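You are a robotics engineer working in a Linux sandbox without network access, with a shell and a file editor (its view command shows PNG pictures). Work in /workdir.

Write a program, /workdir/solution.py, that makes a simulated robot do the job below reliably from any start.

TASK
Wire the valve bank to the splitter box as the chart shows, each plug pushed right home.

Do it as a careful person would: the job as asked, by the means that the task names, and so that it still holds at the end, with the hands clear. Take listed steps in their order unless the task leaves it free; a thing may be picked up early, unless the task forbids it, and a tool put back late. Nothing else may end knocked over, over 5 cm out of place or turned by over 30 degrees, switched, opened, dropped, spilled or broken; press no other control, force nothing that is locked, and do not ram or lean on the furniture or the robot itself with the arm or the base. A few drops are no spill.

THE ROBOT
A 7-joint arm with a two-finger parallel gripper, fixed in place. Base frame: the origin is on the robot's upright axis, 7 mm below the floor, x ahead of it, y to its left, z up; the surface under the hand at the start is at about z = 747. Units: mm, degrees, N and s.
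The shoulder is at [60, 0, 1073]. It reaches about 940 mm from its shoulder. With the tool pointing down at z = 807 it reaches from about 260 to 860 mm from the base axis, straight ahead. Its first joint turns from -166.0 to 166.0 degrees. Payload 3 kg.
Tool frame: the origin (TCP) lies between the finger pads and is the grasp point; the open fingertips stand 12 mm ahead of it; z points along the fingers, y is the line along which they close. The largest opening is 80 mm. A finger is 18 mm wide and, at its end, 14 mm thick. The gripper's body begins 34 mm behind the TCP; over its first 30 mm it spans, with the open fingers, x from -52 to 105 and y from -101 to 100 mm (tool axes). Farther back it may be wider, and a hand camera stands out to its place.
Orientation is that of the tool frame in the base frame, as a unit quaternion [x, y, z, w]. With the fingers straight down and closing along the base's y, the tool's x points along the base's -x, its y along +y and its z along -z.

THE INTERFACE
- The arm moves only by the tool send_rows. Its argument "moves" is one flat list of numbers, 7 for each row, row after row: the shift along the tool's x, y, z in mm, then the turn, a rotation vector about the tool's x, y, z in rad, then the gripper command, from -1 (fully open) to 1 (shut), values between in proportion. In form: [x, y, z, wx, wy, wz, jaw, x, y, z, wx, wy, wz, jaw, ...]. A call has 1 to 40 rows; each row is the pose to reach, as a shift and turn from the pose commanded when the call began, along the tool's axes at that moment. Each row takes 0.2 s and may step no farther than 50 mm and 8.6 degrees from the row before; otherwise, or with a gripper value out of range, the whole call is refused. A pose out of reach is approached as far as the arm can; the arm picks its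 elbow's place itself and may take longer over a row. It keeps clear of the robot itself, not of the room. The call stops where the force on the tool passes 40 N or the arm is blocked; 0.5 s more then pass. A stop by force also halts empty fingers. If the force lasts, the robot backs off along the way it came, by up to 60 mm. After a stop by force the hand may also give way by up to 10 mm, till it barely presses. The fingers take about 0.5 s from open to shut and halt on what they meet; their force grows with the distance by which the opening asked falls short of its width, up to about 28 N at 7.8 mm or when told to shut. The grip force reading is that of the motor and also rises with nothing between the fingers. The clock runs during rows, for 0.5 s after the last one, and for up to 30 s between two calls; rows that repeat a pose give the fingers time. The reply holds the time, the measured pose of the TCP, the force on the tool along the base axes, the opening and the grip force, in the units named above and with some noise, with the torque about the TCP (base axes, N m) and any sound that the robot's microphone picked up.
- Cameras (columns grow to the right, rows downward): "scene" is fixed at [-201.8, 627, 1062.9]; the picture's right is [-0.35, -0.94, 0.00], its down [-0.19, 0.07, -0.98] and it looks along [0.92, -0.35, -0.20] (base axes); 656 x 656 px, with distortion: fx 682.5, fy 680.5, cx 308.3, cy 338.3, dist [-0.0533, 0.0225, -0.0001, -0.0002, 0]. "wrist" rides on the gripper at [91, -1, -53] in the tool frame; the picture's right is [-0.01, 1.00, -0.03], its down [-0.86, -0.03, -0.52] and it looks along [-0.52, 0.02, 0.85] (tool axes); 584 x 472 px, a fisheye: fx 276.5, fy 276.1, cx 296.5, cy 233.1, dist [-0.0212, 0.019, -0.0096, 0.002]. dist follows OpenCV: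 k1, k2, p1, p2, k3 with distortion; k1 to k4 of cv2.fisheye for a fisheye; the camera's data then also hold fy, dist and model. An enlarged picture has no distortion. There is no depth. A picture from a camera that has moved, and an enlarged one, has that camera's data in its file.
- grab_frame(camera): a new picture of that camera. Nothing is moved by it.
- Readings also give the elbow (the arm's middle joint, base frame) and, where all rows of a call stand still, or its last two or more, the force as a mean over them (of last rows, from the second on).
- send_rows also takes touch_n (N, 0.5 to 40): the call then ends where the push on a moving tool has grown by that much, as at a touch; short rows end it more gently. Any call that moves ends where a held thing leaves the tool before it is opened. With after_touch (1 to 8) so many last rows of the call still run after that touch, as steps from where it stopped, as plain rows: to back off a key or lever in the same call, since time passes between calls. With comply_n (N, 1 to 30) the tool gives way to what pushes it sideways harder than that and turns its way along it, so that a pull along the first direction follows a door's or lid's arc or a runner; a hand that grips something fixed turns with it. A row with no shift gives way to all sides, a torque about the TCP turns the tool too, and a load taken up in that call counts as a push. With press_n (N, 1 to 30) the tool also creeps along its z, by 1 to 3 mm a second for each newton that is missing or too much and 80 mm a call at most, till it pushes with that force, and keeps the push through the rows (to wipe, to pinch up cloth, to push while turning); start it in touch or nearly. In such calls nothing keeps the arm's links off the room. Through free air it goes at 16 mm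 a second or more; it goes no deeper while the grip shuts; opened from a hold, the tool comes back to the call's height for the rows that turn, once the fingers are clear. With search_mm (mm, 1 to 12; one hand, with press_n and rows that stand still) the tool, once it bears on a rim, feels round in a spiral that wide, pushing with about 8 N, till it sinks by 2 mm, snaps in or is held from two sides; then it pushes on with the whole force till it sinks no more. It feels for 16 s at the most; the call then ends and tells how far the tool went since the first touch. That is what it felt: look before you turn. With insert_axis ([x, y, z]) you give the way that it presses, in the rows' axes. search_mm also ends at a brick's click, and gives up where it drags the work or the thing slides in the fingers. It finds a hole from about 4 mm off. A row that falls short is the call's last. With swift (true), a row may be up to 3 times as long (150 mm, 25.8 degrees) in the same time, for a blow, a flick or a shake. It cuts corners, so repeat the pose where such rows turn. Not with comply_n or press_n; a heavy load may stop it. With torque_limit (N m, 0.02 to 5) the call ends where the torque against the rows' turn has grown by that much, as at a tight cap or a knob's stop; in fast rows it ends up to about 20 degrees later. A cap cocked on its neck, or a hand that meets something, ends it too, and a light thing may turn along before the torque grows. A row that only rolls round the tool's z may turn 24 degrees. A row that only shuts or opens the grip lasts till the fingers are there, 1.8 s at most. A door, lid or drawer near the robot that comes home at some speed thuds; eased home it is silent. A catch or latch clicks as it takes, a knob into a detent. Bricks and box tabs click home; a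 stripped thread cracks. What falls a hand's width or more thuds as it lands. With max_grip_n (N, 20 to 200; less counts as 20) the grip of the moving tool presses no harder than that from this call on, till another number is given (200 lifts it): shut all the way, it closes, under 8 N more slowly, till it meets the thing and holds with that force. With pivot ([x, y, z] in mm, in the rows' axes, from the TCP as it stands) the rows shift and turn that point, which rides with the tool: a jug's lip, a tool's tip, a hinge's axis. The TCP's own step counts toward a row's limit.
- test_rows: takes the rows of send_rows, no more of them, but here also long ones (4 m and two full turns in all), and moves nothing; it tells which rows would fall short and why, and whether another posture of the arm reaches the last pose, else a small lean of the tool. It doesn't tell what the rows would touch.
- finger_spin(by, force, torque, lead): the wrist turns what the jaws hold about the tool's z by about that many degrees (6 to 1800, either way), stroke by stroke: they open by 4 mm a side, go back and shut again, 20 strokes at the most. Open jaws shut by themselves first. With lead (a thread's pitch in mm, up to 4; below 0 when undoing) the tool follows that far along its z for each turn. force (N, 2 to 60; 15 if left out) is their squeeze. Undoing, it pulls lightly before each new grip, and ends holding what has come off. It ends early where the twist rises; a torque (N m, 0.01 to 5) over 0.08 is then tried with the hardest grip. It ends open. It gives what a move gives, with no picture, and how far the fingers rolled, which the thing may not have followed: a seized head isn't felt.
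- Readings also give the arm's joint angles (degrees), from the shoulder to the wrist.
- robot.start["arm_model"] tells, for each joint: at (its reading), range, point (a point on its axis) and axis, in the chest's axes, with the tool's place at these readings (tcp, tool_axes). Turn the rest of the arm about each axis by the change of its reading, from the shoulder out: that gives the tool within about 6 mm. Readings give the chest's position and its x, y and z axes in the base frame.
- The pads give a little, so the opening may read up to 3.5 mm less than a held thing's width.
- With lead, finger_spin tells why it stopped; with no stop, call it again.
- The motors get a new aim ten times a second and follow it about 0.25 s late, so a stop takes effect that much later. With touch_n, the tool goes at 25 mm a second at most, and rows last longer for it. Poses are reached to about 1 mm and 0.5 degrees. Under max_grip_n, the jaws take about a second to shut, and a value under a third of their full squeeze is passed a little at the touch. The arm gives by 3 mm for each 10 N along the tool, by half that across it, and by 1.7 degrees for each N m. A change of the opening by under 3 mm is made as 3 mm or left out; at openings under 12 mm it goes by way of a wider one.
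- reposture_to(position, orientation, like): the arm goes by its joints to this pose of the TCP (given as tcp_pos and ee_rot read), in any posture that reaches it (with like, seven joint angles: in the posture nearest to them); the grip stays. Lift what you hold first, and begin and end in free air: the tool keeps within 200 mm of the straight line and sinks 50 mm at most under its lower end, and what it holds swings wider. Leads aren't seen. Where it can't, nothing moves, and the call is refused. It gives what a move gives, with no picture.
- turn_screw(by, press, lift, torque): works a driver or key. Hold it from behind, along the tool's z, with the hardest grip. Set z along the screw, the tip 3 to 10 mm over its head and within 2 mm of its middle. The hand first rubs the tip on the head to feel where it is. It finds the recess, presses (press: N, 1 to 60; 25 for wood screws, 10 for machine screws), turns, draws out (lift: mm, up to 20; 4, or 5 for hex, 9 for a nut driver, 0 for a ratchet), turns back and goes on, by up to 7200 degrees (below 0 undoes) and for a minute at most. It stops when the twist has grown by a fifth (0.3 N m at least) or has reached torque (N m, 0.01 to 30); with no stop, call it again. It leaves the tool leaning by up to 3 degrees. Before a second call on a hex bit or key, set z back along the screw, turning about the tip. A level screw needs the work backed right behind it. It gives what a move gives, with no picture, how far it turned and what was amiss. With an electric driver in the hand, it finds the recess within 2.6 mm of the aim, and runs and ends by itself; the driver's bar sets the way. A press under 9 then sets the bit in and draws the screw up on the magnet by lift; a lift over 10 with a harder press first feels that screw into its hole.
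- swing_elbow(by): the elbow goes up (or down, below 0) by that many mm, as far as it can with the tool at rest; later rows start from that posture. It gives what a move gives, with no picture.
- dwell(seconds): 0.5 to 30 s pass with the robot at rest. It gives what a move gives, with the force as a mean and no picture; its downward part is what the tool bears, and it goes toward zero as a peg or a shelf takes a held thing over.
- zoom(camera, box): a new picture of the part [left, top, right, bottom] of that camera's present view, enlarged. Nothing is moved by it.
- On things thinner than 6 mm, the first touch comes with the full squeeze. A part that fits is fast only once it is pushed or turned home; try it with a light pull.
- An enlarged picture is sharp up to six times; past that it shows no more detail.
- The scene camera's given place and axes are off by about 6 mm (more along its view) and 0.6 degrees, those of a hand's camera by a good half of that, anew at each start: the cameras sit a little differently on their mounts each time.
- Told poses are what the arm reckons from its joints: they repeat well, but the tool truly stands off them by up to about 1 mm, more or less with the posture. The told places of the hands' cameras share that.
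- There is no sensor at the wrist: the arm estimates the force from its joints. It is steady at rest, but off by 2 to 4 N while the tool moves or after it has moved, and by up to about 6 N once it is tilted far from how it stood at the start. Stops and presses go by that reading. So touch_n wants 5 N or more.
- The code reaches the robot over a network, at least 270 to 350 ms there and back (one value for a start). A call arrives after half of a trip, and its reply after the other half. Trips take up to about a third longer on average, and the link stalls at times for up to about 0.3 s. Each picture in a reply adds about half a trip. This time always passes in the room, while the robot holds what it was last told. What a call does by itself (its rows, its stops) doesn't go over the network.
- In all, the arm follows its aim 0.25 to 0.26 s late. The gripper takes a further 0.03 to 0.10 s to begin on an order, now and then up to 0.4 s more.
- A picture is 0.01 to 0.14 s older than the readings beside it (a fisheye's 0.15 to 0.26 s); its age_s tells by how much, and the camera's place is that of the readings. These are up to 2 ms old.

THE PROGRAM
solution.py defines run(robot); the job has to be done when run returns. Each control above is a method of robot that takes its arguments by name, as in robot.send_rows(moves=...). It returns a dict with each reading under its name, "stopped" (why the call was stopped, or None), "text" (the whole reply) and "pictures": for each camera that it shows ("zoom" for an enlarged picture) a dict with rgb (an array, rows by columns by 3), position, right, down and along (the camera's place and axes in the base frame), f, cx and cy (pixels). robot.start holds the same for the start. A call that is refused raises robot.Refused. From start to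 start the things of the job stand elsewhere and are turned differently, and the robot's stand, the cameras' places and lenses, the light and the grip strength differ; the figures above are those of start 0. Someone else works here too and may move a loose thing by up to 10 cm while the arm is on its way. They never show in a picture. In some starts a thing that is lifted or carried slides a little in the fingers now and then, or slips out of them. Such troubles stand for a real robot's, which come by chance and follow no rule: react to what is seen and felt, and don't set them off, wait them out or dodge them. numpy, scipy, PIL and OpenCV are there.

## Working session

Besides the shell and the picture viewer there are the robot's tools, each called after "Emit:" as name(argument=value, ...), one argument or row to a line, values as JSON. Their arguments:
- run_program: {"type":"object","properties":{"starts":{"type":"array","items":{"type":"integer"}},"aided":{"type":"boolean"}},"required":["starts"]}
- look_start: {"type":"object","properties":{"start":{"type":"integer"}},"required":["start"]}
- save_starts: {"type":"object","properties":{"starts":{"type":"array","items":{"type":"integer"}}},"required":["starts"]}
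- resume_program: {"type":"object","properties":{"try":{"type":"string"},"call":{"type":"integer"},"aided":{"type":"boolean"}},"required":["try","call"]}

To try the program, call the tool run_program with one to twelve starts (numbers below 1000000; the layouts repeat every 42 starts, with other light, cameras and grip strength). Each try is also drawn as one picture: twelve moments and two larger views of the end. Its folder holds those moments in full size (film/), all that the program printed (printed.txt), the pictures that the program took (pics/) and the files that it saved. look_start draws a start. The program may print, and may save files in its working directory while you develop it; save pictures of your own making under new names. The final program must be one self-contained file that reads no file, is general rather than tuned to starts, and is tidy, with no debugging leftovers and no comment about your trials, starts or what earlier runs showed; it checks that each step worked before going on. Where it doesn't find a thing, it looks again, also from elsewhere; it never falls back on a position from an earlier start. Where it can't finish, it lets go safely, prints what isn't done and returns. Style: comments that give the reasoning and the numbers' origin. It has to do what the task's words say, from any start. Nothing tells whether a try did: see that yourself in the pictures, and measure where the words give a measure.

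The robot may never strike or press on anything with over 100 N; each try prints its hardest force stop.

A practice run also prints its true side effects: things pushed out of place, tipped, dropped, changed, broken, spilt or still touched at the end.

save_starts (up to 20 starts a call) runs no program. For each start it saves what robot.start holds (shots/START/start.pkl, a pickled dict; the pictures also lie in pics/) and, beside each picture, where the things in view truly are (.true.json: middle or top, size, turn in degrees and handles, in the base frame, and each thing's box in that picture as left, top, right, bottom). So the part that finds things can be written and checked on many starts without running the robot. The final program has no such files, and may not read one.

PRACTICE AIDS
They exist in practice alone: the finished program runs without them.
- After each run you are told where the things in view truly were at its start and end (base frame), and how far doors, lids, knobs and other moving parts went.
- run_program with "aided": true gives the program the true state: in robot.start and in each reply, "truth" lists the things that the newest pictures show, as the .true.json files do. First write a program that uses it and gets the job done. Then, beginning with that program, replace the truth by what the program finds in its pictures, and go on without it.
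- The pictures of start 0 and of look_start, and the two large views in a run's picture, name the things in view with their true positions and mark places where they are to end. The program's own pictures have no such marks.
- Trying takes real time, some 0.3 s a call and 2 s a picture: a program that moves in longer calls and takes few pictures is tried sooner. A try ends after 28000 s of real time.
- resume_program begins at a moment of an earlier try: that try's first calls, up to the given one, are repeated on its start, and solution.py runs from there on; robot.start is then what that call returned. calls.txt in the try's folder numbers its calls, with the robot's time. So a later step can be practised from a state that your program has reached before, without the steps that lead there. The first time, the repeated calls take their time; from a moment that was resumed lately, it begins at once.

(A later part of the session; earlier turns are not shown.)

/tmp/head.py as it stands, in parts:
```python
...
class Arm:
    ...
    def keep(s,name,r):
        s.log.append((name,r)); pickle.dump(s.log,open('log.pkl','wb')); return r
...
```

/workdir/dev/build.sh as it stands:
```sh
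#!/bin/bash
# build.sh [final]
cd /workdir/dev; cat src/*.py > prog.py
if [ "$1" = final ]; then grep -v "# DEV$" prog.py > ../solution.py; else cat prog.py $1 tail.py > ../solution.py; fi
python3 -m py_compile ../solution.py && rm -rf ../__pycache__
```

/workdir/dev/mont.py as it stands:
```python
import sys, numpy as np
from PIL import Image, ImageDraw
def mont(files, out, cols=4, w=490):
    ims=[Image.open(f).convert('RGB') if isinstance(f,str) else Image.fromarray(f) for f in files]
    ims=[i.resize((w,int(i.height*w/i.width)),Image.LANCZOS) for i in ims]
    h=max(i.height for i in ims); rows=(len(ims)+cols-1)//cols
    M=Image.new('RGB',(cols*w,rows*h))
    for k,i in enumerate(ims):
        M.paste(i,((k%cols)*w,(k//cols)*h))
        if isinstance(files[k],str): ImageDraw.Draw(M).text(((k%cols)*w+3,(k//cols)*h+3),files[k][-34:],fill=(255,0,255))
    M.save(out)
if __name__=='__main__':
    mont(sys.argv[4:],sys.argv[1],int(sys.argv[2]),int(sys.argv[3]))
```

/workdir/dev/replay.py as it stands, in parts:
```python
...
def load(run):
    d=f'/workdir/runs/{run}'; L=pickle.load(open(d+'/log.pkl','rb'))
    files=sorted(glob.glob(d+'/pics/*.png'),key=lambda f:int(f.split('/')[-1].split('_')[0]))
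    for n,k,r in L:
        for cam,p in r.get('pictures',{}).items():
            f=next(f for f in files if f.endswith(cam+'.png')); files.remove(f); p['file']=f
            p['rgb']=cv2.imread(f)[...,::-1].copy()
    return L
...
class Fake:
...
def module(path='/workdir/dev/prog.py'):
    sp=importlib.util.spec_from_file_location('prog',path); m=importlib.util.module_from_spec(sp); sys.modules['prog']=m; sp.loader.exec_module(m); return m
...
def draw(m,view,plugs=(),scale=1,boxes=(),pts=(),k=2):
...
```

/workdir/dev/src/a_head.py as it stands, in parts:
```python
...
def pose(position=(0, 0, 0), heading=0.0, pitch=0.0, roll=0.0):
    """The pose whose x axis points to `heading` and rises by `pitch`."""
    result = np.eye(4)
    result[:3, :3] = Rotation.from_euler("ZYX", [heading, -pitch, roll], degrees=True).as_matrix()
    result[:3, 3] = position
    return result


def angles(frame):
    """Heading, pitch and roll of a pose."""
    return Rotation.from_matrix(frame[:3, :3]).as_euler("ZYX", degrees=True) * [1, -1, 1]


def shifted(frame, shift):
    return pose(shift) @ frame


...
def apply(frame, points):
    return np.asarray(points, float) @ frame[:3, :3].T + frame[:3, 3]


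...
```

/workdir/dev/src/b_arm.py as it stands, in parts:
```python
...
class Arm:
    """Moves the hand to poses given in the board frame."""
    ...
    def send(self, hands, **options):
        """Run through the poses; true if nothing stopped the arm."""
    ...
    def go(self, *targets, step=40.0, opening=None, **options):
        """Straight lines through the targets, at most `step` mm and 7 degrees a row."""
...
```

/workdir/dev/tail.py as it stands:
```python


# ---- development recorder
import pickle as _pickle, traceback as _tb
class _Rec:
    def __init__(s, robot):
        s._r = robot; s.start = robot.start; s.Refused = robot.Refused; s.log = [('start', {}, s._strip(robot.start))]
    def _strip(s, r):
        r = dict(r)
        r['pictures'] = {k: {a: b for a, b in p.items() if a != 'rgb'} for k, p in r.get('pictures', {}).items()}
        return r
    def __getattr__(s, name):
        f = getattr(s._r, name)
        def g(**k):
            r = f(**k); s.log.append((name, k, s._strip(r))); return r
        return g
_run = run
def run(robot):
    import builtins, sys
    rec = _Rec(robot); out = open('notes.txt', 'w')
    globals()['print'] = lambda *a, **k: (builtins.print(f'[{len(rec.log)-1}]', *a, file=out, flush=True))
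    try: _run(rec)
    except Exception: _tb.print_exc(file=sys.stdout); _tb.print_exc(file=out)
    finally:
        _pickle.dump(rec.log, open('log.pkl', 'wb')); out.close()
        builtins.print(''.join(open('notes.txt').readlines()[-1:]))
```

View /tmp/m.png

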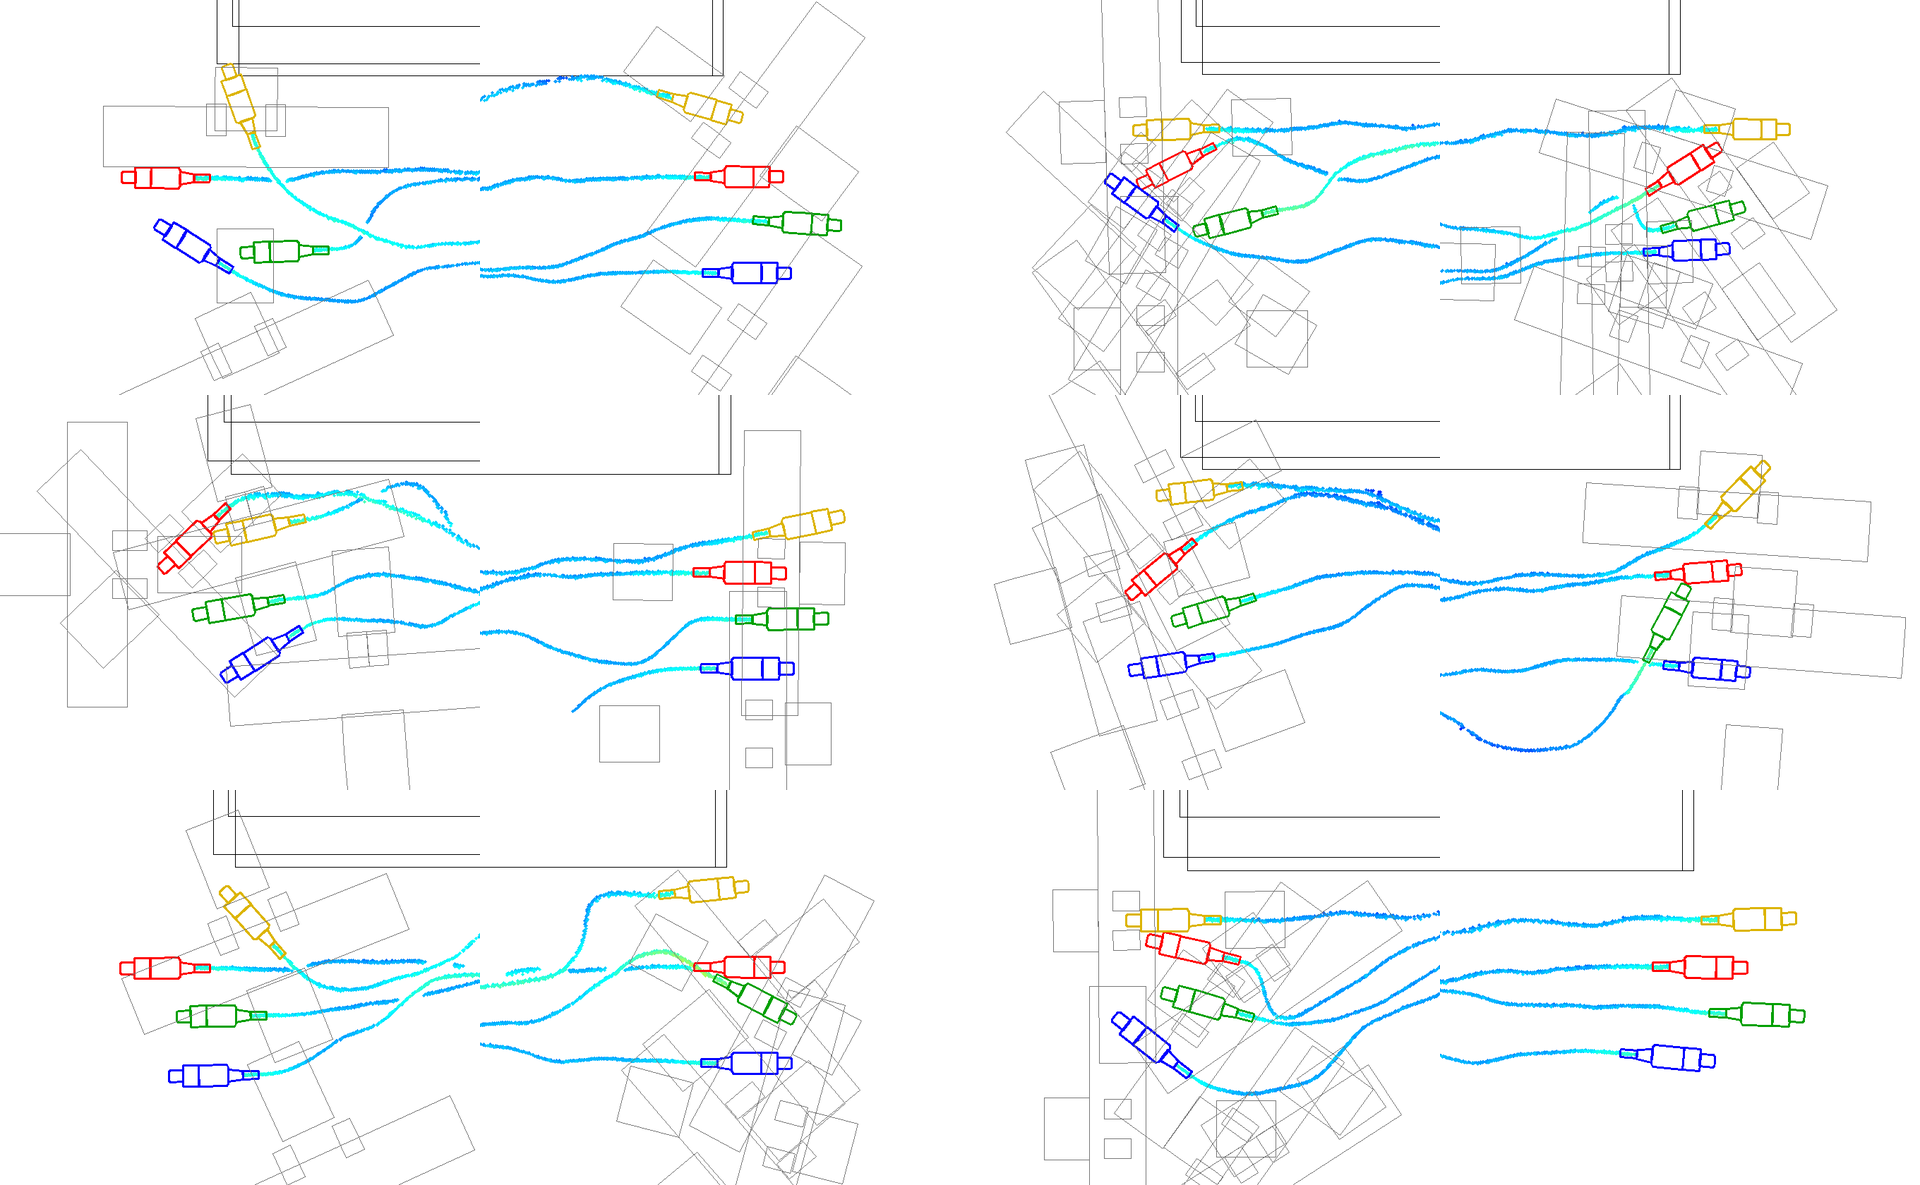

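Emit:
run_program(
  starts=[27],
  aided=true,
)

```text
start 27: the program ran to its end; ended at 1572 s after 1036 calls; force stops 0; side effects: none; picture: runs/012_start27/film.png
truly, at the start (base frame, mm): yellow lead middle [223.0, 587.0, 742.0]; yellow plug middle [-73.0, 591.0, 747.0], turned 89.0 degrees; yellow plug middle [518.0, 582.0, 747.0], turned -91.0 degrees; red lead middle [187.0, 553.0, 742.0]; red plug middle [-108.0, 558.0, 747.0], turned 89.0 degrees; red plug middle [482.0, 549.0, 747.0], turned -91.0 degrees; green lead middle [231.0, 530.0, 742.0]; green plug middle [-61.0, 524.0, 747.0], turned 82.0 degrees; green plug middle [524.0, 515.0, 747.0], turned -99.0 degrees; blue lead middle [191.0, 485.0, 742.0]; blue plug middle [-104.0, 490.0, 747.0], turned 89.0 degrees; blue plug middle [486.0, 481.0, 747.0], turned -91.0 degrees; valve bank middle [59.0, 670.0, 777.0], turned -1.0 degrees
truly, at the end (base frame, mm): yellow lead middle [261.0, 555.0, 754.0]; yellow plug middle [88.0, 613.0, 791.0], turned -2.0 degrees; yellow plug middle [438.0, 612.0, 747.0], turned -118.0 degrees; red lead middle [171.0, 507.0, 758.0]; red plug middle [-35.0, 614.0, 790.0], turned -1.0 degrees; green lead middle [246.0, 532.0, 763.0]; green plug middle [151.0, 612.0, 791.0], turned -2.0 degrees; green plug middle [364.0, 640.0, 791.0], turned -33.0 degrees; blue lead middle [229.0, 518.0, 758.0]; blue plug middle [28.0, 614.0, 790.0], turned 1.0 degrees; blue plug middle [408.0, 652.0, 791.0], turned 13.0 degrees; splitter box middle [369.0, 706.0, 776.0], turned 16.0 degrees
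  return _methods._mean(a, axis=axis, dtype=dtype,
  ret = ret.dtype.type(ret / rcount)
[1036] Not done: yellow plug for port D.
```

```bash
cd /workdir; cut -c1-170 runs/012_start27/notes.txt | head -130
```

```text
[28]   option red plug for port 1 [-309.  -76.    7.] [-180.   -1.] 0.0 ('straight', 0.0, array([-180.,   -6.]))
[28]   option blue plug for port 2 [-304. -144.    7.] [-180.   -2.] 0.0 ('straight', 0.0, array([-180.,   -7.]))
[28]   option yellow plug for port 3 [-274.  -42.    7.] [180.  -1.] 0.0 ('straight', 3.2, array([180., -21.]))
[28]   option green plug for port 4 [-261. -109.    7.] [173.  -1.] 0.0 ('straight', 2.0, array([173.,  19.]))
[28] DO green plug for port 4 straight
[30]   check 1.0 [-0.2  0.2 -0. ] [-0.1 -0.   0. ]
[33]   down [-0.1 -0.   0.1] [0. 2. 1.] 24.8 None
[34]   width 14.5 15.5
[37]   sight 1.0 [1.25 0.62 0.27] [ 0.1  0.8 -0. ] tip [-0.7   1.25  0.75] 14.5
[37]   rim 0.62 -0.1 0.0 5.0
[38]     tip [  0.19 -18.45  -0.57] [-0.  1.  0.]
[39]     tip [ -0.6  -14.08  -0.22] [ 0.  1. -0.]
[40]     tip [  0.57 -12.06   0.68] [ 0.  1. -0.]
[42]     push [-56.7 -36.6  48.4] [-1. -9.  2.] 
[43]     push [-56.8 -36.5  48.5] [  0. -10.   2.] 
[44]     push [-56.7 -36.5  48.5] [ -0. -12.   2.] 
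[45]     push [-56.7 -36.4  48.5] [ -0. -12.   2.] 
[46]     push [-56.6 -36.4  48.6] [ -1. -15.   3.] 
[46]   enter 2.3
[49]   sight 1.0 [ 0.66 -0.44 -0.28] [ 0.1  0.2 -0. ] tip [ 0.4   0.65 -0.19] 14.5
[49]   rim 0.87 0.0 0.2 4.9
[50]     tip [  0.28 -18.41   0.3 ] [-0.  1. -0.]
[51]     tip [  0.   -13.52  -0.  ] [-0.  1. -0.]
[52]     tip [ -0.41 -12.53  -0.2 ] [-0.  1. -0.]
[54]     push [-56.4 -35.7  48.5] [-1. -2. -1.] 
[55]     push [-56.2 -34.5  48.6] [-1. -6.  1.] 
[56]     push [-56.5 -33.1  48.8] [-2. -6.  1.] 
[57]     push [-56.7 -32.5  48.4] [-0. -8.  2.] 
[58]     push [-56.7 -32.   48.4] [ -1. -10.   3.] 
[59]     push [-56.6 -32.   48.5] [ -1. -12.   3.] 
[60]     push [-56.6 -31.9  48.5] [ -1. -12.   3.] 
[61]     push [-56.4 -31.3  48.8] [ -2. -13.   4.] 
[61]   enter 8.0
[62]     push [-56.6 -30.6  48.6] [ -1. -16.   4.] 
[63]     push [-56.6 -30.4  48.5] [ -1. -18.   5.] 
[64]     push [-56.4 -27.7  48.5] [ -2. -15.   4.] snap
[65]     push [-56.7 -26.5  48.8] [ -1. -15.   2.] 
[66]     push [-56.6 -26.2  48.6] [ -0. -19.   4.] 
[67]     push [-56.6 -26.1  48.5] [ -1. -21.   4.] 
[68]     push [-56.6 -26.   48.4] [  0. -23.   4.] 
[68]   home True -2.99 [  0. -23.   4.]
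[69]   eased -3.18 [ 0.  5. -3.]
[73]   inspect 4 1.0 [-0.08  1.11 -0.  ]
[79]   option red plug for port A [270. -75.   6.] [ 0. -0.] 0.0 ('straight', np.float64(0.8), array([  0., -15.]))
[79]   option green plug for port B [ 307. -121.    7.] [-9. -1.] 0.0 ('pinch', np.float64(14.0), array([-9., -0.]))
[79]   option blue plug for port C [ 274. -144.    7.] [ 0. -0.] 0.0 ('straight', np.float64(1.6), array([ 0., -5.]))
[79]   option yellow plug for port D [304. -41.   7.] [ 1. -2.] 0.0 ('straight', np.float64(0.0), array([ 1., -7.]))
[79] DO red plug for port A straight
[81]   check 1.0 [-0.1  0.1 -0. ] [-0.4 -0.   0. ]
[84]   down [ 0.1 -0.1 -0.3] [-1.  2.  0.] 24.8 None
[85]   width 14.5 15.5
[88]   sight 0.95 [ 1.53  0.58 -0.33] [-0.   1.6 -0. ] tip [-0.56  1.52  0.59] 14.5
[88]   rim 0.31 -0.2 0.1 4.9
[89]     tip [ -0.19 -18.2    1.16] [-0.  2.  0.]
[90]     tip [ -0.35 -14.2   -0.54] [-0.  1.  0.]
[91]     tip [  0.61 -11.78  -0.04] [-0.  0.  1.]
[93]     push [ 88.8 -39.2  48.7] [-0. -1. -0.] 
[94]     push [ 89.  -36.8  48.5] [ 0. -2. -0.] 
[95]     push [ 88.9 -35.6  48.3] [-0. -5.  2.] 
[96]     push [ 89.  -34.3  48.5] [ 0. -7.  2.] 
[97]     push [ 88.8 -33.4  48.5] [-0. -7.  1.] 
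[98]     push [ 88.9 -32.2  48.5] [ 0. -7.  1.] 
[99]     push [ 88.9 -30.2  48.4] [-0. -7.  2.] snap
[100]     push [ 88.9 -30.2  48.5] [ -1. -10.   1.] 
[101]     push [ 88.9 -30.1  48.5] [ -3. -13.   2.] 
[102]     push [ 88.9 -30.1  48.5] [ -3. -13.   2.] 
[103]     push [ 88.9 -30.   48.4] [ -2. -12.   2.] 
[104]     push [ 89.  -29.9  48.4] [ -4. -16.   3.] 
[104]   enter 12.7
[105]     push [ 89.  -29.8  48.4] [ -4. -19.   4.] 
[106]     push [ 89.  -29.8  48.5] [ -4. -19.   4.] 
[107]     push [ 89.  -29.4  48. ] [ -3. -22.   5.] 
[108]     push [ 88.8 -29.1  47.7] [ -3. -22.   5.] 
[109]     push [ 88.7 -29.   47.7] [ -3. -21.   5.] 
[110]     push [ 88.7 -28.8  47.6] [ -4. -22.   6.] 
[110]   home True -3.41 [ -4. -22.   6.]
[111]   eased -3.46 [-0. -1. -4.]
[115]   inspect A 1.0 [-0.02  2.05 -0.  ]
[121]   option red plug for port 1 [-311.  -82.    7.] [-179.   -0.] 0.0 ('straight', np.float64(0.0), array([-179.,   -5.]))
[121]   option blue plug for port 2 [-304. -144.    7.] [-180.   -1.] 0.0 ('straight', np.float64(0.0), array([-180.,   -6.]))
[121]   option yellow plug for port 3 [-274.  -41.    7.] [-179.   -0.] 0.0 ('straight', np.float64(3.2), array([-179.,  -20.]))
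[121] DO blue plug for port 2 straight
[123]   check 1.0 [-0.4 -0.2 -0. ] [-0.5 -0.   0. ]
[126]   down [0.8 0.2 0.6] [ 0.  2. -1.] 24.2 None
[127]   width 14.5 15.5
[130]   sight 1.0 [ 1.64  0.59 -0.65] [ 0.2  0.7 -0. ] tip [-0.71  1.64 -0.24] 14.5
[130]   rim 0.99 0.0 0.3 4.9
[131]     tip [  0.44 -18.76   0.64] [0. 1. 1.]
[132]     tip [  0.27 -14.26  -0.06] [ 0.  0. -0.]
[133]     tip [ -0.67 -11.57   0.04] [0. 1. 0.]
[135]     push [-180.3  -39.1   46.6] [-0. -3. -1.] 
[136]     push [-180.6  -37.3   46.3] [ 0. -3. -1.] 
[137]     push [-180.7  -35.6   46. ] [-0. -3. -0.] 
[138]     push [-180.7  -34.6   46.1] [ 0. -8.  2.] 
[139]     push [-180.9  -33.9   45.9] [-0. -8.  2.] 
[140]     push [-180.7  -33.1   46.1] [  1. -10.   2.] 
[141]     push [-180.7  -32.5   45.9] [  1. -10.   2.] 
[142]     push [-180.6  -31.8   46. ] [  1. -10.   2.] 
[143]     push [-180.6  -31.2   46.2] [  1. -10.   3.] 
[144]     push [-180.7  -30.1   46.1] [  2. -10.   2.] snap
[145]     push [-180.7  -29.6   46.1] [  2. -10.   2.] 
[146]     push [-180.7  -29.1   46.2] [  1. -12.   3.] 
[146]   enter 13.3
[147]     push [-180.8  -28.9   46.4] [  0. -17.   4.] 
[148]     push [-180.8  -28.8   46.4] [  1. -22.   6.] 
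[148]   home True -3.35 [  1. -22.   6.]
[149]   eased -3.41 [-0. -2. -2.]
[153]   inspect 2 1.0 [-0.03  1.75 -0.  ]
[159]   option red plug for port 1 [-311.  -81.    6.] [-178.    0.] 0.0 ('straight', np.float64(0.0), array([-178.,   -5.]))
[159]   option yellow plug for port 3 [-274.  -41.    6.] [180.  -1.] 0.0 ('straight', np.float64(1.2), array([180., -21.]))
[159] DO yellow plug for port 3 straight
[161]   check 1.0 [ 0.4  0.6 -0. ] [-0.2  0.   0. ]
[164]   down [-0.3  0.7 -0.2] [-0.  1. -0.] 24.8 None
[165]   width 14.5 15.5
[168]   sight 0.92 [ 1.04  0.28 -0.08] [0.2 2.8 0. ] tip [-0.41  1.    1.53] 14.5
[168]   rim 0.22 0.1 1.2 4.7
[169]     tip [ -0.18 -18.53   0.45] [-0.  1. -1.]
[170]     tip [  0.46 -14.52  -0.65] [-1.  1. -1.]
[171]     tip [ -0.09 -11.43   0.05] [-1.  1. -0.]
[173]     push [-118.8  -38.9   50.3] [-0. -1. -2.] 
[174]     push [-118.7  -38.5   49.7] [-1. -6. -2.] 
[175]     push [-118.7  -36.6   49.6] [-1. -6. -3.] 
[176]     push [-118.6  -34.6   49.6] [-1. -5. -2.] 
[177]     push [-118.7  -34.4   49.7] [-0. -7. -2.] 
[178]     push [-118.6  -33.6   49.7] [ -1. -11.  -0.] 
[179]     push [-118.6  -33.5   49.7] [ -1. -10.  -1.] 
[180]     push [-118.7  -33.2   49.8] [ -1. -12.   0.] 
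[181]     push [-118.8  -32.7   49.9] [ -0. -14.   1.] 
[181]   enter 9.5
[182]     push [-118.7  -31.9   49.7] [ -1. -16.   2.] 
```

```bash
cd /workdir; grep -v "option\|    tip\|check\|width" runs/012_start27/notes.txt | awk -F'[][]' '$2>183' | cut -c1-130 | head -150
```

```text
[184]     push [-118.7  -30.3   49.6] [ -0. -19.   2.] 
[185]     push [-118.7  -29.8   49.6] [ -2. -19.   3.] 
[186]     push [-118.6  -28.9   49.6] [ -2. -18.   2.] snap
[187]     push [-118.7  -28.5   49.5] [ -2. -20.   3.] 
[188]     push [-118.8  -28.    49.4] [ -1. -22.   3.] 
[188]   home True -3.86 [ -1. -22.   3.]
[189]   eased -3.85 [-1.  4. -7.]
[193]   inspect 3 1.0 [-0.1   2.74 -0.  ]
[199] DO green plug for port B straight
[204]   down [0.3 0.2 0.5] [-0.  1.  0.] 24.2 None
[208]   sight 0.93 [1.42 0.62 0.51] [-0.1 -0.6  0. ] tip [-0.58  1.42  0.18] 14.8
[208]   rim 0.95 -0.1 1.1 4.8
[213]     push [136.7 -29.6  45.6] [-0. -2.  0.] 
[214]     push [136.5 -28.2  44.8] [-1. -4. -1.] 
[215]     push [136.4 -26.1  44.8] [-0. -4. -1.] 
[216]     push [136.6 -25.3  44.8] [-2. -8.  0.] 
[217]     push [136.5 -24.4  45.1] [ -2. -10.   1.] 
[218]     push [136.5 -24.2  45.1] [ -2. -11.   1.] 
[219]     push [136.5 -24.1  45.1] [ -2. -12.   1.] 
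[220]     push [136.5 -23.6  44.7] [ -3. -13.   2.] 
[221]     push [136.5 -23.5  44.7] [ -3. -13.   2.] 
[222]     push [136.5 -23.3  44.7] [ -3. -14.   2.] 
[222]   enter 9.4
[223]     push [136.5 -21.4  44.7] [ -2. -12.   2.] 
[224]     push [136.6 -19.4  44.8] [ -2. -12.   1.] snap
[225]     push [136.8 -18.9  45.2] [ -3. -17.   3.] 
[226]     push [136.8 -18.8  45.2] [ -4. -20.   4.] 
[227]     push [136.8 -18.7  45.2] [ -3. -21.   4.] 
[228]     push [136.8 -18.6  45.2] [ -3. -21.   4.] 
[229]     push [136.8 -18.4  45.2] [ -5. -24.   5.] 
[229]   home True -4.06 [ -5. -24.   5.]
[230]   eased -4.02 [-0. -2. -3.]
[234]   inspect B 1.0 [ 0.19  1.79 -0.  ]
[240] DO blue plug for port C straight
[245]   down [-0.5  0.1  0.3] [ 1.  1. -1.] 24.8 None
[249]   sight 1.0 [ 1.52  0.02 -0.08] [-0.1 -0.6  0. ] tip [ 0.03  1.52 -0.46] 14.5
[249]   rim 0.96 0.2 1.3 4.7
[254]     push [183.9 -37.9  46.9] [ 1. -1. -1.] 
[255]     push [184.4 -36.9  45.9] [ 1. -6. -1.] 
[256]     push [184. -35.  46.] [ 1. -4. -0.] 
[257]     push [184.  -33.8  45.8] [ 1. -5. -2.] 
[258]     push [184.2 -33.1  45.8] [ 0. -7. -2.] 
[259]     push [184.1 -32.4  46. ] [ 1. -9. -1.] 
[260]     push [184.1 -32.2  46.1] [  0. -11.  -1.] 
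[261]     push [184.2 -31.5  45.9] [ -1. -13.  -0.] 
[262]     push [184.2 -31.4  45.9] [ -1. -12.  -0.] 
[263]     push [184.2 -31.1  45.8] [ -2. -14.   2.] 
[263]   enter 10.7
[264]     push [184.3 -29.5  45.8] [ -1. -15.   2.] 
[265]     push [184.3 -27.7  45.7] [ -1. -15.   2.] snap
[266]     push [184.2 -26.5  45.9] [ -2. -15.   2.] 
[267]     push [184.1 -26.4  45.9] [ -3. -20.   4.] 
[268]     push [184.1 -26.3  45.9] [ -3. -20.   4.] 
[269]     push [184.2 -26.2  45.9] [ -5. -23.   5.] 
[269]   home True -5.28 [ -5. -23.   5.]
[270]   eased -5.31 [ 3.  0. -3.]
[274]   inspect C 1.0 [-0.13  3.28 -0.  ]
[280] DO yellow plug for port D straight
[285]   down [ 0.6 -0.7 -0.8] [-0.  1. -1.] 24.8 None
[289]   sight 1.0 [1.08 0.22 0.29] [-0.  -2.5 -0. ] tip [-0.2   1.05 -1.18] 14.5
[289]   rim 0.39 0.3 1.9 4.8
[294]     push [232.2 -37.1  48.1] [-0. -3.  2.] 
[295]     push [232.5 -37.1  47.6] [ 0. -6.  2.] 
[296]     push [232.5 -37.1  47.7] [ -0. -10.   2.] 
[297]     push [232.9 -36.9  46.8] [ -1. -13.   3.] 
[297]   enter 3.9
[298]     push [233.  -36.8  46.8] [ -3. -16.   4.] 
[299]     push [233.2 -36.7  46.5] [ -4. -22.   4.] 
[300]     push [233.3 -36.6  46.5] [ -4. -21.   4.] 
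[301]     push [233.4 -36.6  46.5] [ -3. -22.   3.] 
[302]     push [233.8 -35.1  46.2] [ -3. -22.   3.] 
[303]     push [234.3 -30.   46.6] [  1. -13.   2.] 
[304]     push [234.5 -29.9  46.4] [ -2. -23.   3.] 
[305]     push [234.6 -29.1  45.5] [ -2. -23.   2.] 
[306]     push [235.7 -23.7  45.4] [ 5. -9. -3.] 
[307]     push [235.8 -23.4  45.3] [  1. -20.   2.] 
[308]     push [236.5 -18.3  45.4] [  6. -10.  -3.] 
[309]     push [236.5 -18.2  45.4] [  3. -16.  -1.] 
[310]     push [237.6 -12.1  45.2] [ 8. -9. -4.] 
[311]     push [237.7 -12.   45.2] [  5. -17.  -1.] 
[312]     push [237.6  -7.7  44.4] [  8. -10.  -4.] 
[313]     push [238.   -6.6  44. ] [  8. -14.  -5.] 
[313]   home False -23.99 [  8. -14.  -5.]
[314]   eased -21.69 [ 3. -5. -2.]
[318]   inspect D 0.0 [ 0.   -0.01  0.  ]
[318] The yellow plug for port D is not home.
[324] DO red plug for port 1 straight
[329]   down [-0.   1.1  0.6] [-1.  2. -1.] 24.2 None
[333]   sight 1.0 [1.26 0.35 0.44] [ 0.3 -0.7  0. ] tip [-0.5   1.26  0.05] 14.5
[333]   rim 0.84 0.1 1.3 4.8
[338]     push [-243.1  -37.9   48.3] [-1. -2.  1.] 
[339]     push [-243.1  -37.8   48.1] [-1. -8.  1.] 
[340]     push [-243.2  -37.7   48.1] [ -0. -12.   3.] 
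[341]     push [-243.2  -37.8   48.1] [ -1. -15.   4.] 
[341]   enter 3.4
[342]     push [-243.3  -37.5   47.8] [  0. -19.   4.] 
[343]     push [-243.4  -37.    47.1] [ -1. -20.   4.] 
[344]     push [-243.1  -32.4   45.4] [-2. -3. -3.] 
[345]     push [-243.1  -31.    45.4] [-1. -8. -2.] 
[346]     push [-243.1  -28.8   45.5] [ -0. -11.  -1.] 
[347]     push [-243.1  -26.9   45.5] [ -0. -11.  -0.] snap
[348]     push [-242.8  -25.7   45.6] [  0. -12.   1.] 
[349]     push [-242.8  -25.6   45.7] [ -0. -18.   2.] 
[350]     push [-242.8  -25.4   45.7] [  1. -22.   4.] 
[350]   home True -5.43 [  1. -22.   4.]
[351]   eased -5.41 [-2.  1. -7.]
[355]   inspect 1 1.0 [-0.41  2.68 -0.  ]
[361] DO yellow plug for port D pinch
[366]   down [ 0.2  0.1 -0.5] [0. 2. 0.] 26.5 None
[377] DO yellow plug for port D straight
[382]   down [-1.  -0.3 -0.9] [-0.  1.  1.] 24.5 None
[386]   sight 1.0 [0.48 0.43 0.39] [-0.2  0.5  0. ] tip [-0.32  0.48  0.69] 15.5
[386]   rim 0.02 -1.9 -3.5 5.6
[391]     push [232.  -37.2  45.3] [-0.  1. -0.] 
[392]     push [232.6 -34.1  45.3] [-1.  1.  0.] 
[393]     push [231.7 -31.6  45.4] [-0.  1.  0.] 
[394]     push [232.4 -28.9  45.2] [0. 2. 0.] 
[395]     push [232.4 -26.2  45.2] [ 0.  2. -0.] 
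[396]     push [231.6 -23.5  45.4] [ 0.  2. -0.] 
[397]     push [232.3 -20.1  45.5] [-0.  1.  0.] 
[398]     push [231.8 -17.9  45.4] [-0.  2.  1.] 
[399]     push [232.1 -14.6  45.4] [-1.  2. -0.] 
[400]     push [232.2 -12.9  45.6] [-0.  1.  0.] 
[401]     push [231.7 -10.5  45.3] [-0. -1.  0.] 
[402]     push [233.3 -10.2  44.4] [ 1. -6.  1.] 
[402]   enter 31.2
[403]     push [234.2 -10.1  43.5] [ -1. -14.   3.] 
[404]     push [234.5  -9.9  43. ] [ -1. -19.   2.] 
[405]     push [234.6  -9.6  42.9] [  0. -18.   1.] 
[406]     push [234.8  -9.2  42.7] [ -1. -22.   1.] 
[407]     push [234.9  -9.1  42.6] [  1. -19.   1.] 
[408]     push [235.   -8.8  42.5] [ -1. -22.   1.] 
[409]     push [235.   -8.6  42.5] [ -1. -22.   2.] 
[410]     push [235.3  -7.1  41.6] [ -0. -23.   1.] 
[411]     push [235.  -1.  43.] [  2. -11.   0.] 
[412]     push [235.4  -0.8  42.7] [  1. -21.   3.] 
[413]     push [ 2.358e+02 -1.000e-01  4.270e+01] [  1. -23.   2.] 
[414]     push [233.7   7.5  43.8] [ 2. -8. -0.] 
[415]     push [234.4   7.9  43.6] [ -0. -17.   2.] 
[416]     push [235.1   8.3  43. ] [ -0. -24.   3.] 
[417]     push [235.5   8.9  42.6] [  1. -25.   2.] 
[418]     push [235.1  15.4  43.8] [  4. -11.  -1.] 
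[419]     push [235.2  15.4  43.8] [  2. -20.   2.] 
[420]     push [236.   15.8  43.3] [  2. -24.   2.] 
[421]     push [235.4  21.7  43.3] [  5. -11.   0.] 
[421]   home False -52.85 [  5. -11.   0.]
[422]   eased -52.15 [ 4. -0. -1.]
[426]   inspect D 0.39 [11.18 -9.96  0.  ]
[426] The yellow plug for port D is not home.
[462] DO yellow plug for port D pinch
```

View /workdir/runs/012_start27/film.png

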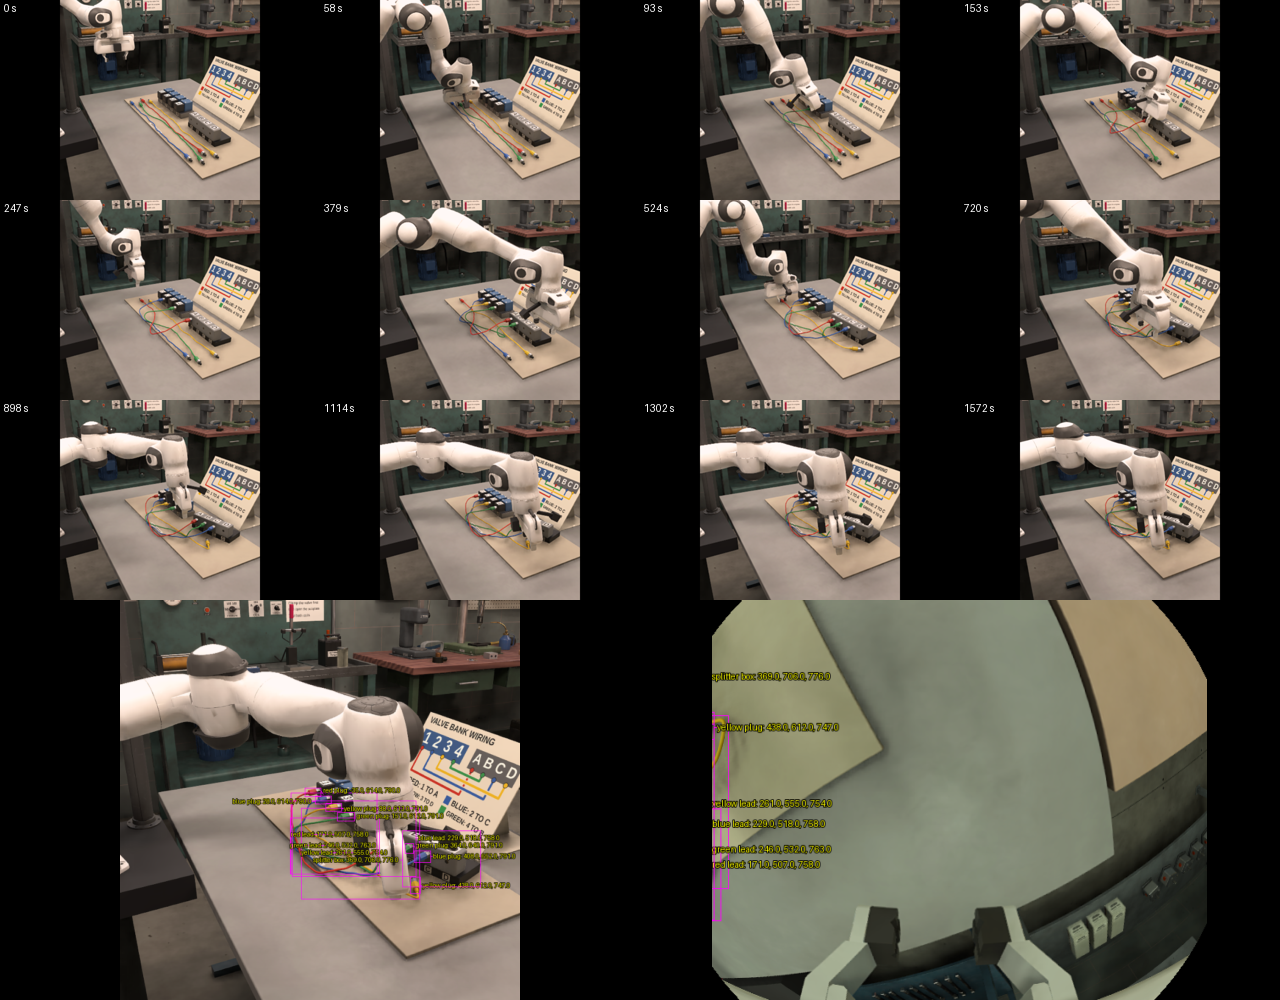

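```bash
cd /workdir/dev; cat > t4.py <<'EOF'
from replay import *
m=module(); L=load(sys.argv[1]); R=Fake(L,int(sys.argv[2])); m.print=lambda *a:None
fp=m.fit_plug; ims=[]; keep=[]
def hook(sights,colour,guess,scale,**k):
    r=fp(sights,colour,guess,scale,**k)
    v=sights[0].view
    if not v.fisheye and np.linalg.norm(v.position-guess[:3,3])<135:
        ims.append(draw(m,v,[(colour,r[0])],scale,k=1)); keep.append((v,colour,guess,scale))
        e=sights[0].masks[colour]; e=e^m.ndimage.binary_erosion(e); ims[-1][e]=(0,0,0) if colour=='yellow' else (255,255,0)
    return r
m.fit_plug=hook
try: m.run(R)
except End as e: print(e)
pickle.dump(keep,open('/tmp/inhand.pkl','wb'))
mont([i[:,100:484] for i in ims[:10]],'/tmp/m.png',5,384)
EOF
python3 t4.py 012_start27 335
cat > /tmp/t1.py <<'EOF'
def run(robot):
    arm=Arm(robot); np.set_printoptions(precision=2,suppress=True)
    P=pose((300,600,850),90,-5); arm.go(P); tip=(32,0,6)
    e=lambda T:np.r_[apply(arm.hand,tip)-apply(T,tip),angles(inv(T)@arm.hand)]
    print('first',e(P))
    for k in range(3): arm.send([arm.aim]*4); print(' wait',e(P))
    for st in (3,1):
      for k in range(8):
        P=shifted(P,(0,st,0)); arm.go(P,step=1.5); a=e(P); arm.send([arm.aim]*6); print('step',st,a,e(P)[:3])
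    for k in range(6):
        P=shifted(P,(0,10,0)); arm.go(P,step=1); print('slow10',e(P))
    for k in range(8):
        P=shifted(P,(0,-3,0))
        arm.send([shifted(P,np.array([np.cos(i*1.6),0,np.sin(i*1.6)])*(2-i/6)) for i in range(13)]); print('dither',e(P))
    print('end')
EOF
./build.sh /tmp/t1.py
```

```text
335 send_rows
```

View /tmp/m.png

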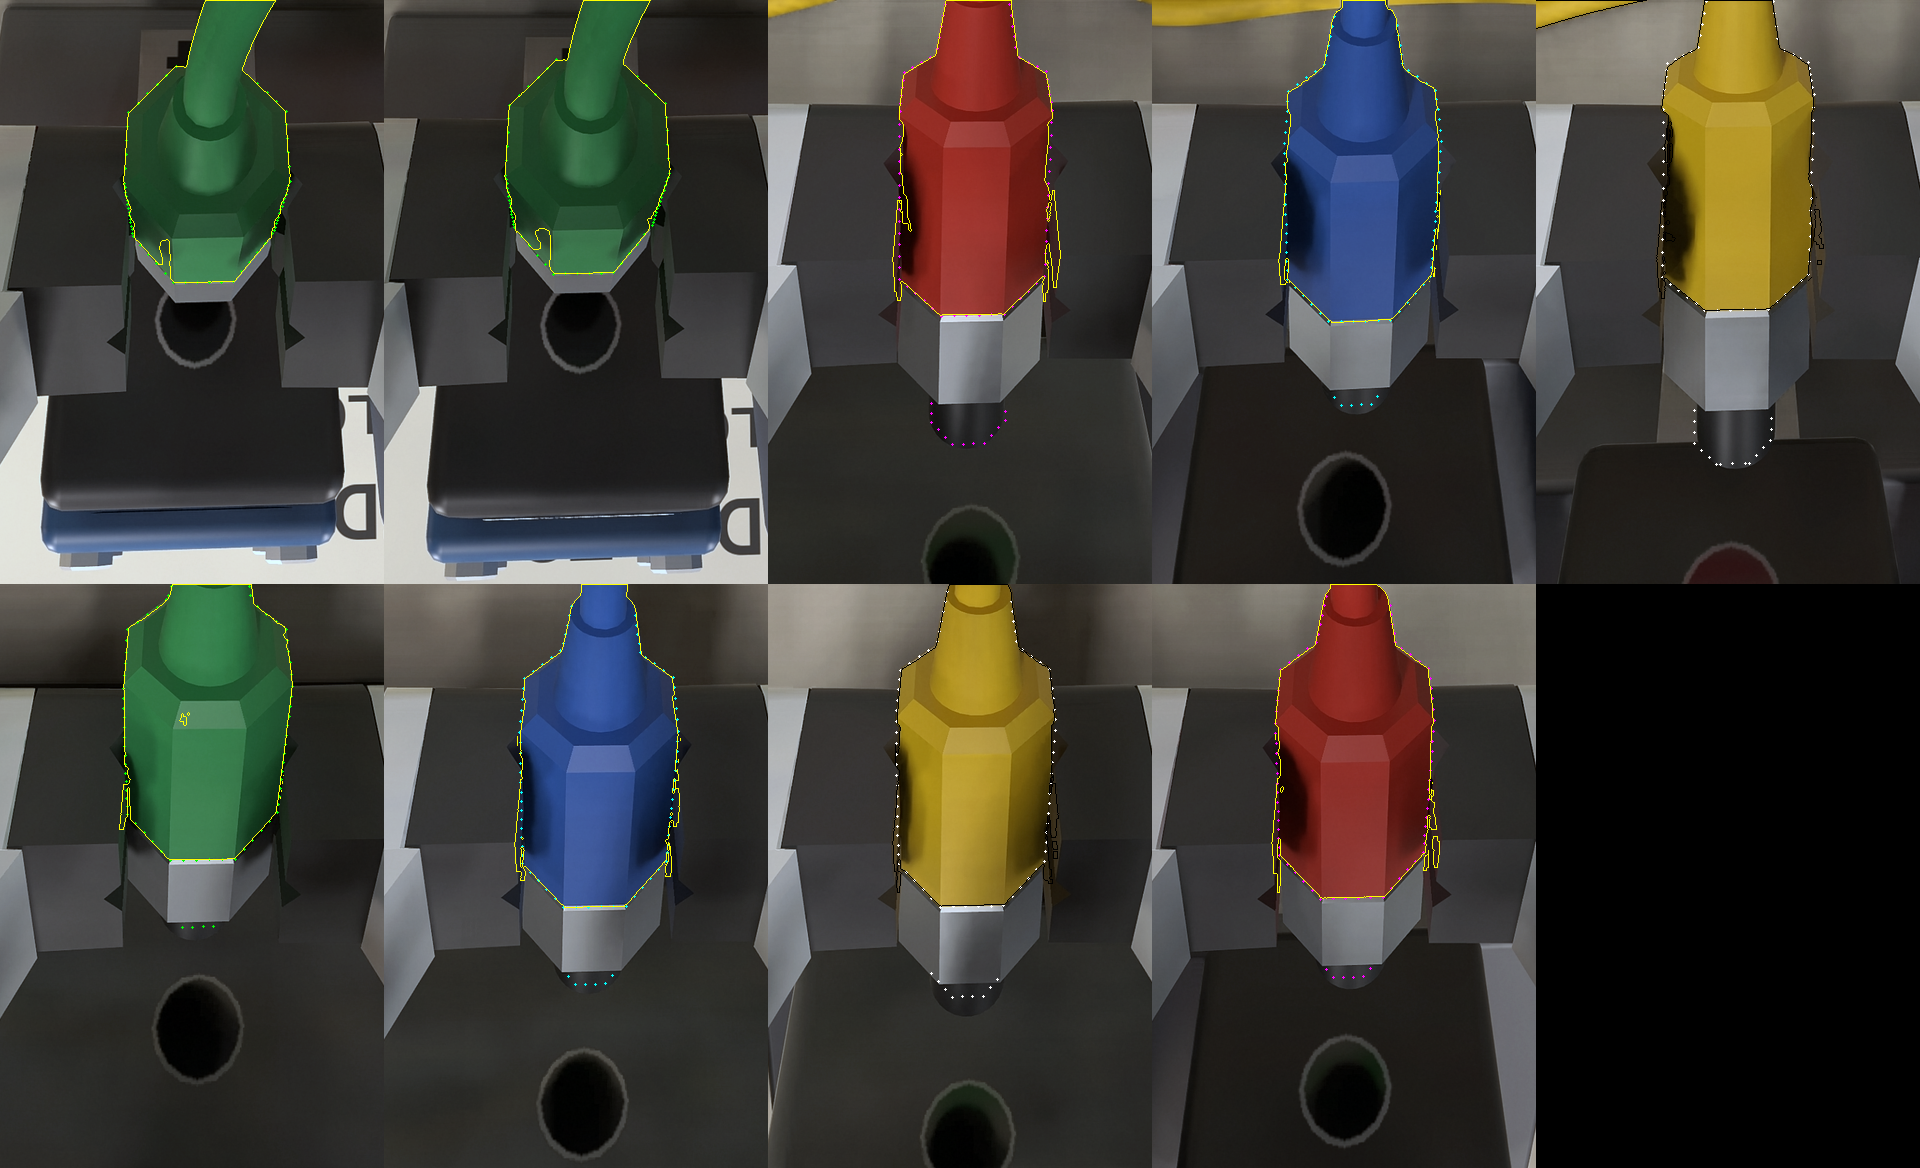

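Emit:
run_program(
  starts=[27],
  aided=true,
)

```text
start 27: the program ran to its end; ended at 111 s after 50 calls; force stops 0; side effects: none; picture: runs/013_start27/film.png
truly, at the start (base frame, mm): yellow lead middle [223.0, 587.0, 742.0]; yellow plug middle [-73.0, 591.0, 747.0], turned 89.0 degrees; yellow plug middle [518.0, 582.0, 747.0], turned -91.0 degrees; red lead middle [187.0, 553.0, 742.0]; red plug middle [-108.0, 558.0, 747.0], turned 89.0 degrees; red plug middle [482.0, 549.0, 747.0], turned -91.0 degrees; green lead middle [231.0, 530.0, 742.0]; green plug middle [-61.0, 524.0, 747.0], turned 82.0 degrees; green plug middle [524.0, 515.0, 747.0], turned -99.0 degrees; blue lead middle [191.0, 485.0, 742.0]; blue plug middle [-104.0, 490.0, 747.0], turned 89.0 degrees; blue plug middle [486.0, 481.0, 747.0], turned -91.0 degrees; valve bank middle [59.0, 670.0, 777.0], turned -1.0 degrees
truly, at the end (base frame, mm): yellow lead middle [223.0, 587.0, 742.0]; yellow plug middle [-73.0, 591.0, 747.0], turned 89.0 degrees; yellow plug middle [518.0, 582.0, 747.0], turned -91.0 degrees; red lead middle [187.0, 553.0, 742.0]; red plug middle [-108.0, 558.0, 747.0], turned 89.0 degrees; red plug middle [482.0, 549.0, 747.0], turned -91.0 degrees; green lead middle [231.0, 530.0, 742.0]; green plug middle [-61.0, 524.0, 747.0], turned 82.0 degrees; green plug middle [524.0, 515.0, 747.0], turned -99.0 degrees; blue lead middle [191.0, 485.0, 742.0]; blue plug middle [-104.0, 490.0, 747.0], turned 89.0 degrees; blue plug middle [486.0, 481.0, 747.0], turned -91.0 degrees; splitter box middle [369.0, 666.0, 776.0], turned -1.0 degrees; wiring board middle [208.0, 629.0, 735.0], turned -1.0 degrees; valve bank middle [59.0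, 670.0, 777.0], turned -1.0 degrees; wiring chart middle [212.0, 914.0, 859.0], turned -2.0 degrees
[50] end
```

```bash
cd /workdir; cat $(ls -d runs/* | tail -1)/notes.txt
```

```text
[1] first [ 0.83 -0.31 -0.43 -0.08  0.22  0.08]
[2]  wait [ 0.32 -0.3  -0.09 -0.07  0.3   0.17]
[3]  wait [ 0.42 -0.3  -0.09 -0.07  0.3   0.17]
[4]  wait [ 0.42 -0.3  -0.09 -0.07  0.3   0.17]
[6] step 3 [-0.18  0.1   0.11 -0.07  0.3   0.17] [-0.08  0.1   0.11]
[8] step 3 [ 0.22 -0.6   0.31 -0.07  0.3   0.17] [ 0.22 -0.6   0.41]
[10] step 3 [ 0.12 -0.7  -0.29 -0.07  0.3   0.17] [ 0.12 -0.6  -0.09]
[12] step 3 [-0.18 -0.2  -0.09 -0.07  0.3   0.17] [-0.18 -0.2   0.01]
[14] step 3 [ 0.12 -0.4   0.11 -0.07  0.3   0.17] [ 0.12 -0.4   0.21]
[16] step 3 [ 0.52 -0.1   0.31 -0.07  0.3   0.17] [ 0.52 -0.1   0.41]
[18] step 3 [-0.38 -0.5   0.11 -0.07  0.3   0.17] [-0.28 -0.5   0.21]
[20] step 3 [ 0.12 -0.5   0.41 -0.07  0.3   0.17] [ 0.12 -0.5   0.41]
[22] step 1 [ 0.72 -0.3   0.31 -0.07  0.3   0.17] [ 0.72 -0.3   0.31]
[24] step 1 [ 0.22 -0.    0.41 -0.07  0.3   0.17] [ 0.22 -0.1   0.41]
[26] step 1 [ 0.52 -0.3   0.11 -0.07  0.3   0.17] [ 0.52 -0.3   0.21]
[28] step 1 [ 0.12  0.1   0.31 -0.07  0.3   0.17] [0.22 0.1  0.51]
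[30] step 1 [ 0.22 -0.9   0.51 -0.07  0.3   0.17] [ 0.22 -0.9   0.51]
[32] step 1 [-0.28 -0.5   0.51 -0.07  0.3   0.17] [-0.18 -0.5   0.61]
[34] step 1 [ 0.02 -0.5   0.31 -0.07  0.3   0.17] [ 0.12 -0.5   0.41]
[36] step 1 [-0.28 -0.2   0.41 -0.07  0.3   0.17] [-0.28 -0.3   0.51]
[37] slow10 [-0.28  0.1   0.51 -0.07  0.3   0.17]
[38] slow10 [ 0.42 -0.7   0.81 -0.07  0.3   0.17]
[39] slow10 [ 0.32 -0.7   0.71 -0.07  0.3   0.17]
[40] slow10 [ 0.02 -0.1   0.21 -0.07  0.3   0.17]
[41] slow10 [ 0.52  0.2   0.01 -0.07  0.3   0.17]
[42] slow10 [ 0.32 -0.3  -0.09 -0.07  0.3   0.17]
[43] dither [ 0.42 -0.2   0.61 -0.07  0.3   0.17]
[44] dither [ 0.12  0.2   0.61 -0.07  0.3   0.17]
[45] dither [ 0.22  0.2  -0.29 -0.07  0.3   0.17]
[46] dither [-0.08 -0.2  -0.19 -0.07  0.3   0.17]
[47] dither [ 0.52  0.1   0.21 -0.07  0.3   0.17]
[48] dither [ 0.12  0.4  -0.09 -0.07  0.3   0.17]
[49] dither [ 0.22 -0.2   0.51 -0.07  0.3   0.17]
[50] dither [ 0.22 -0.1   0.11 -0.07  0.3   0.17]
[50] end
```

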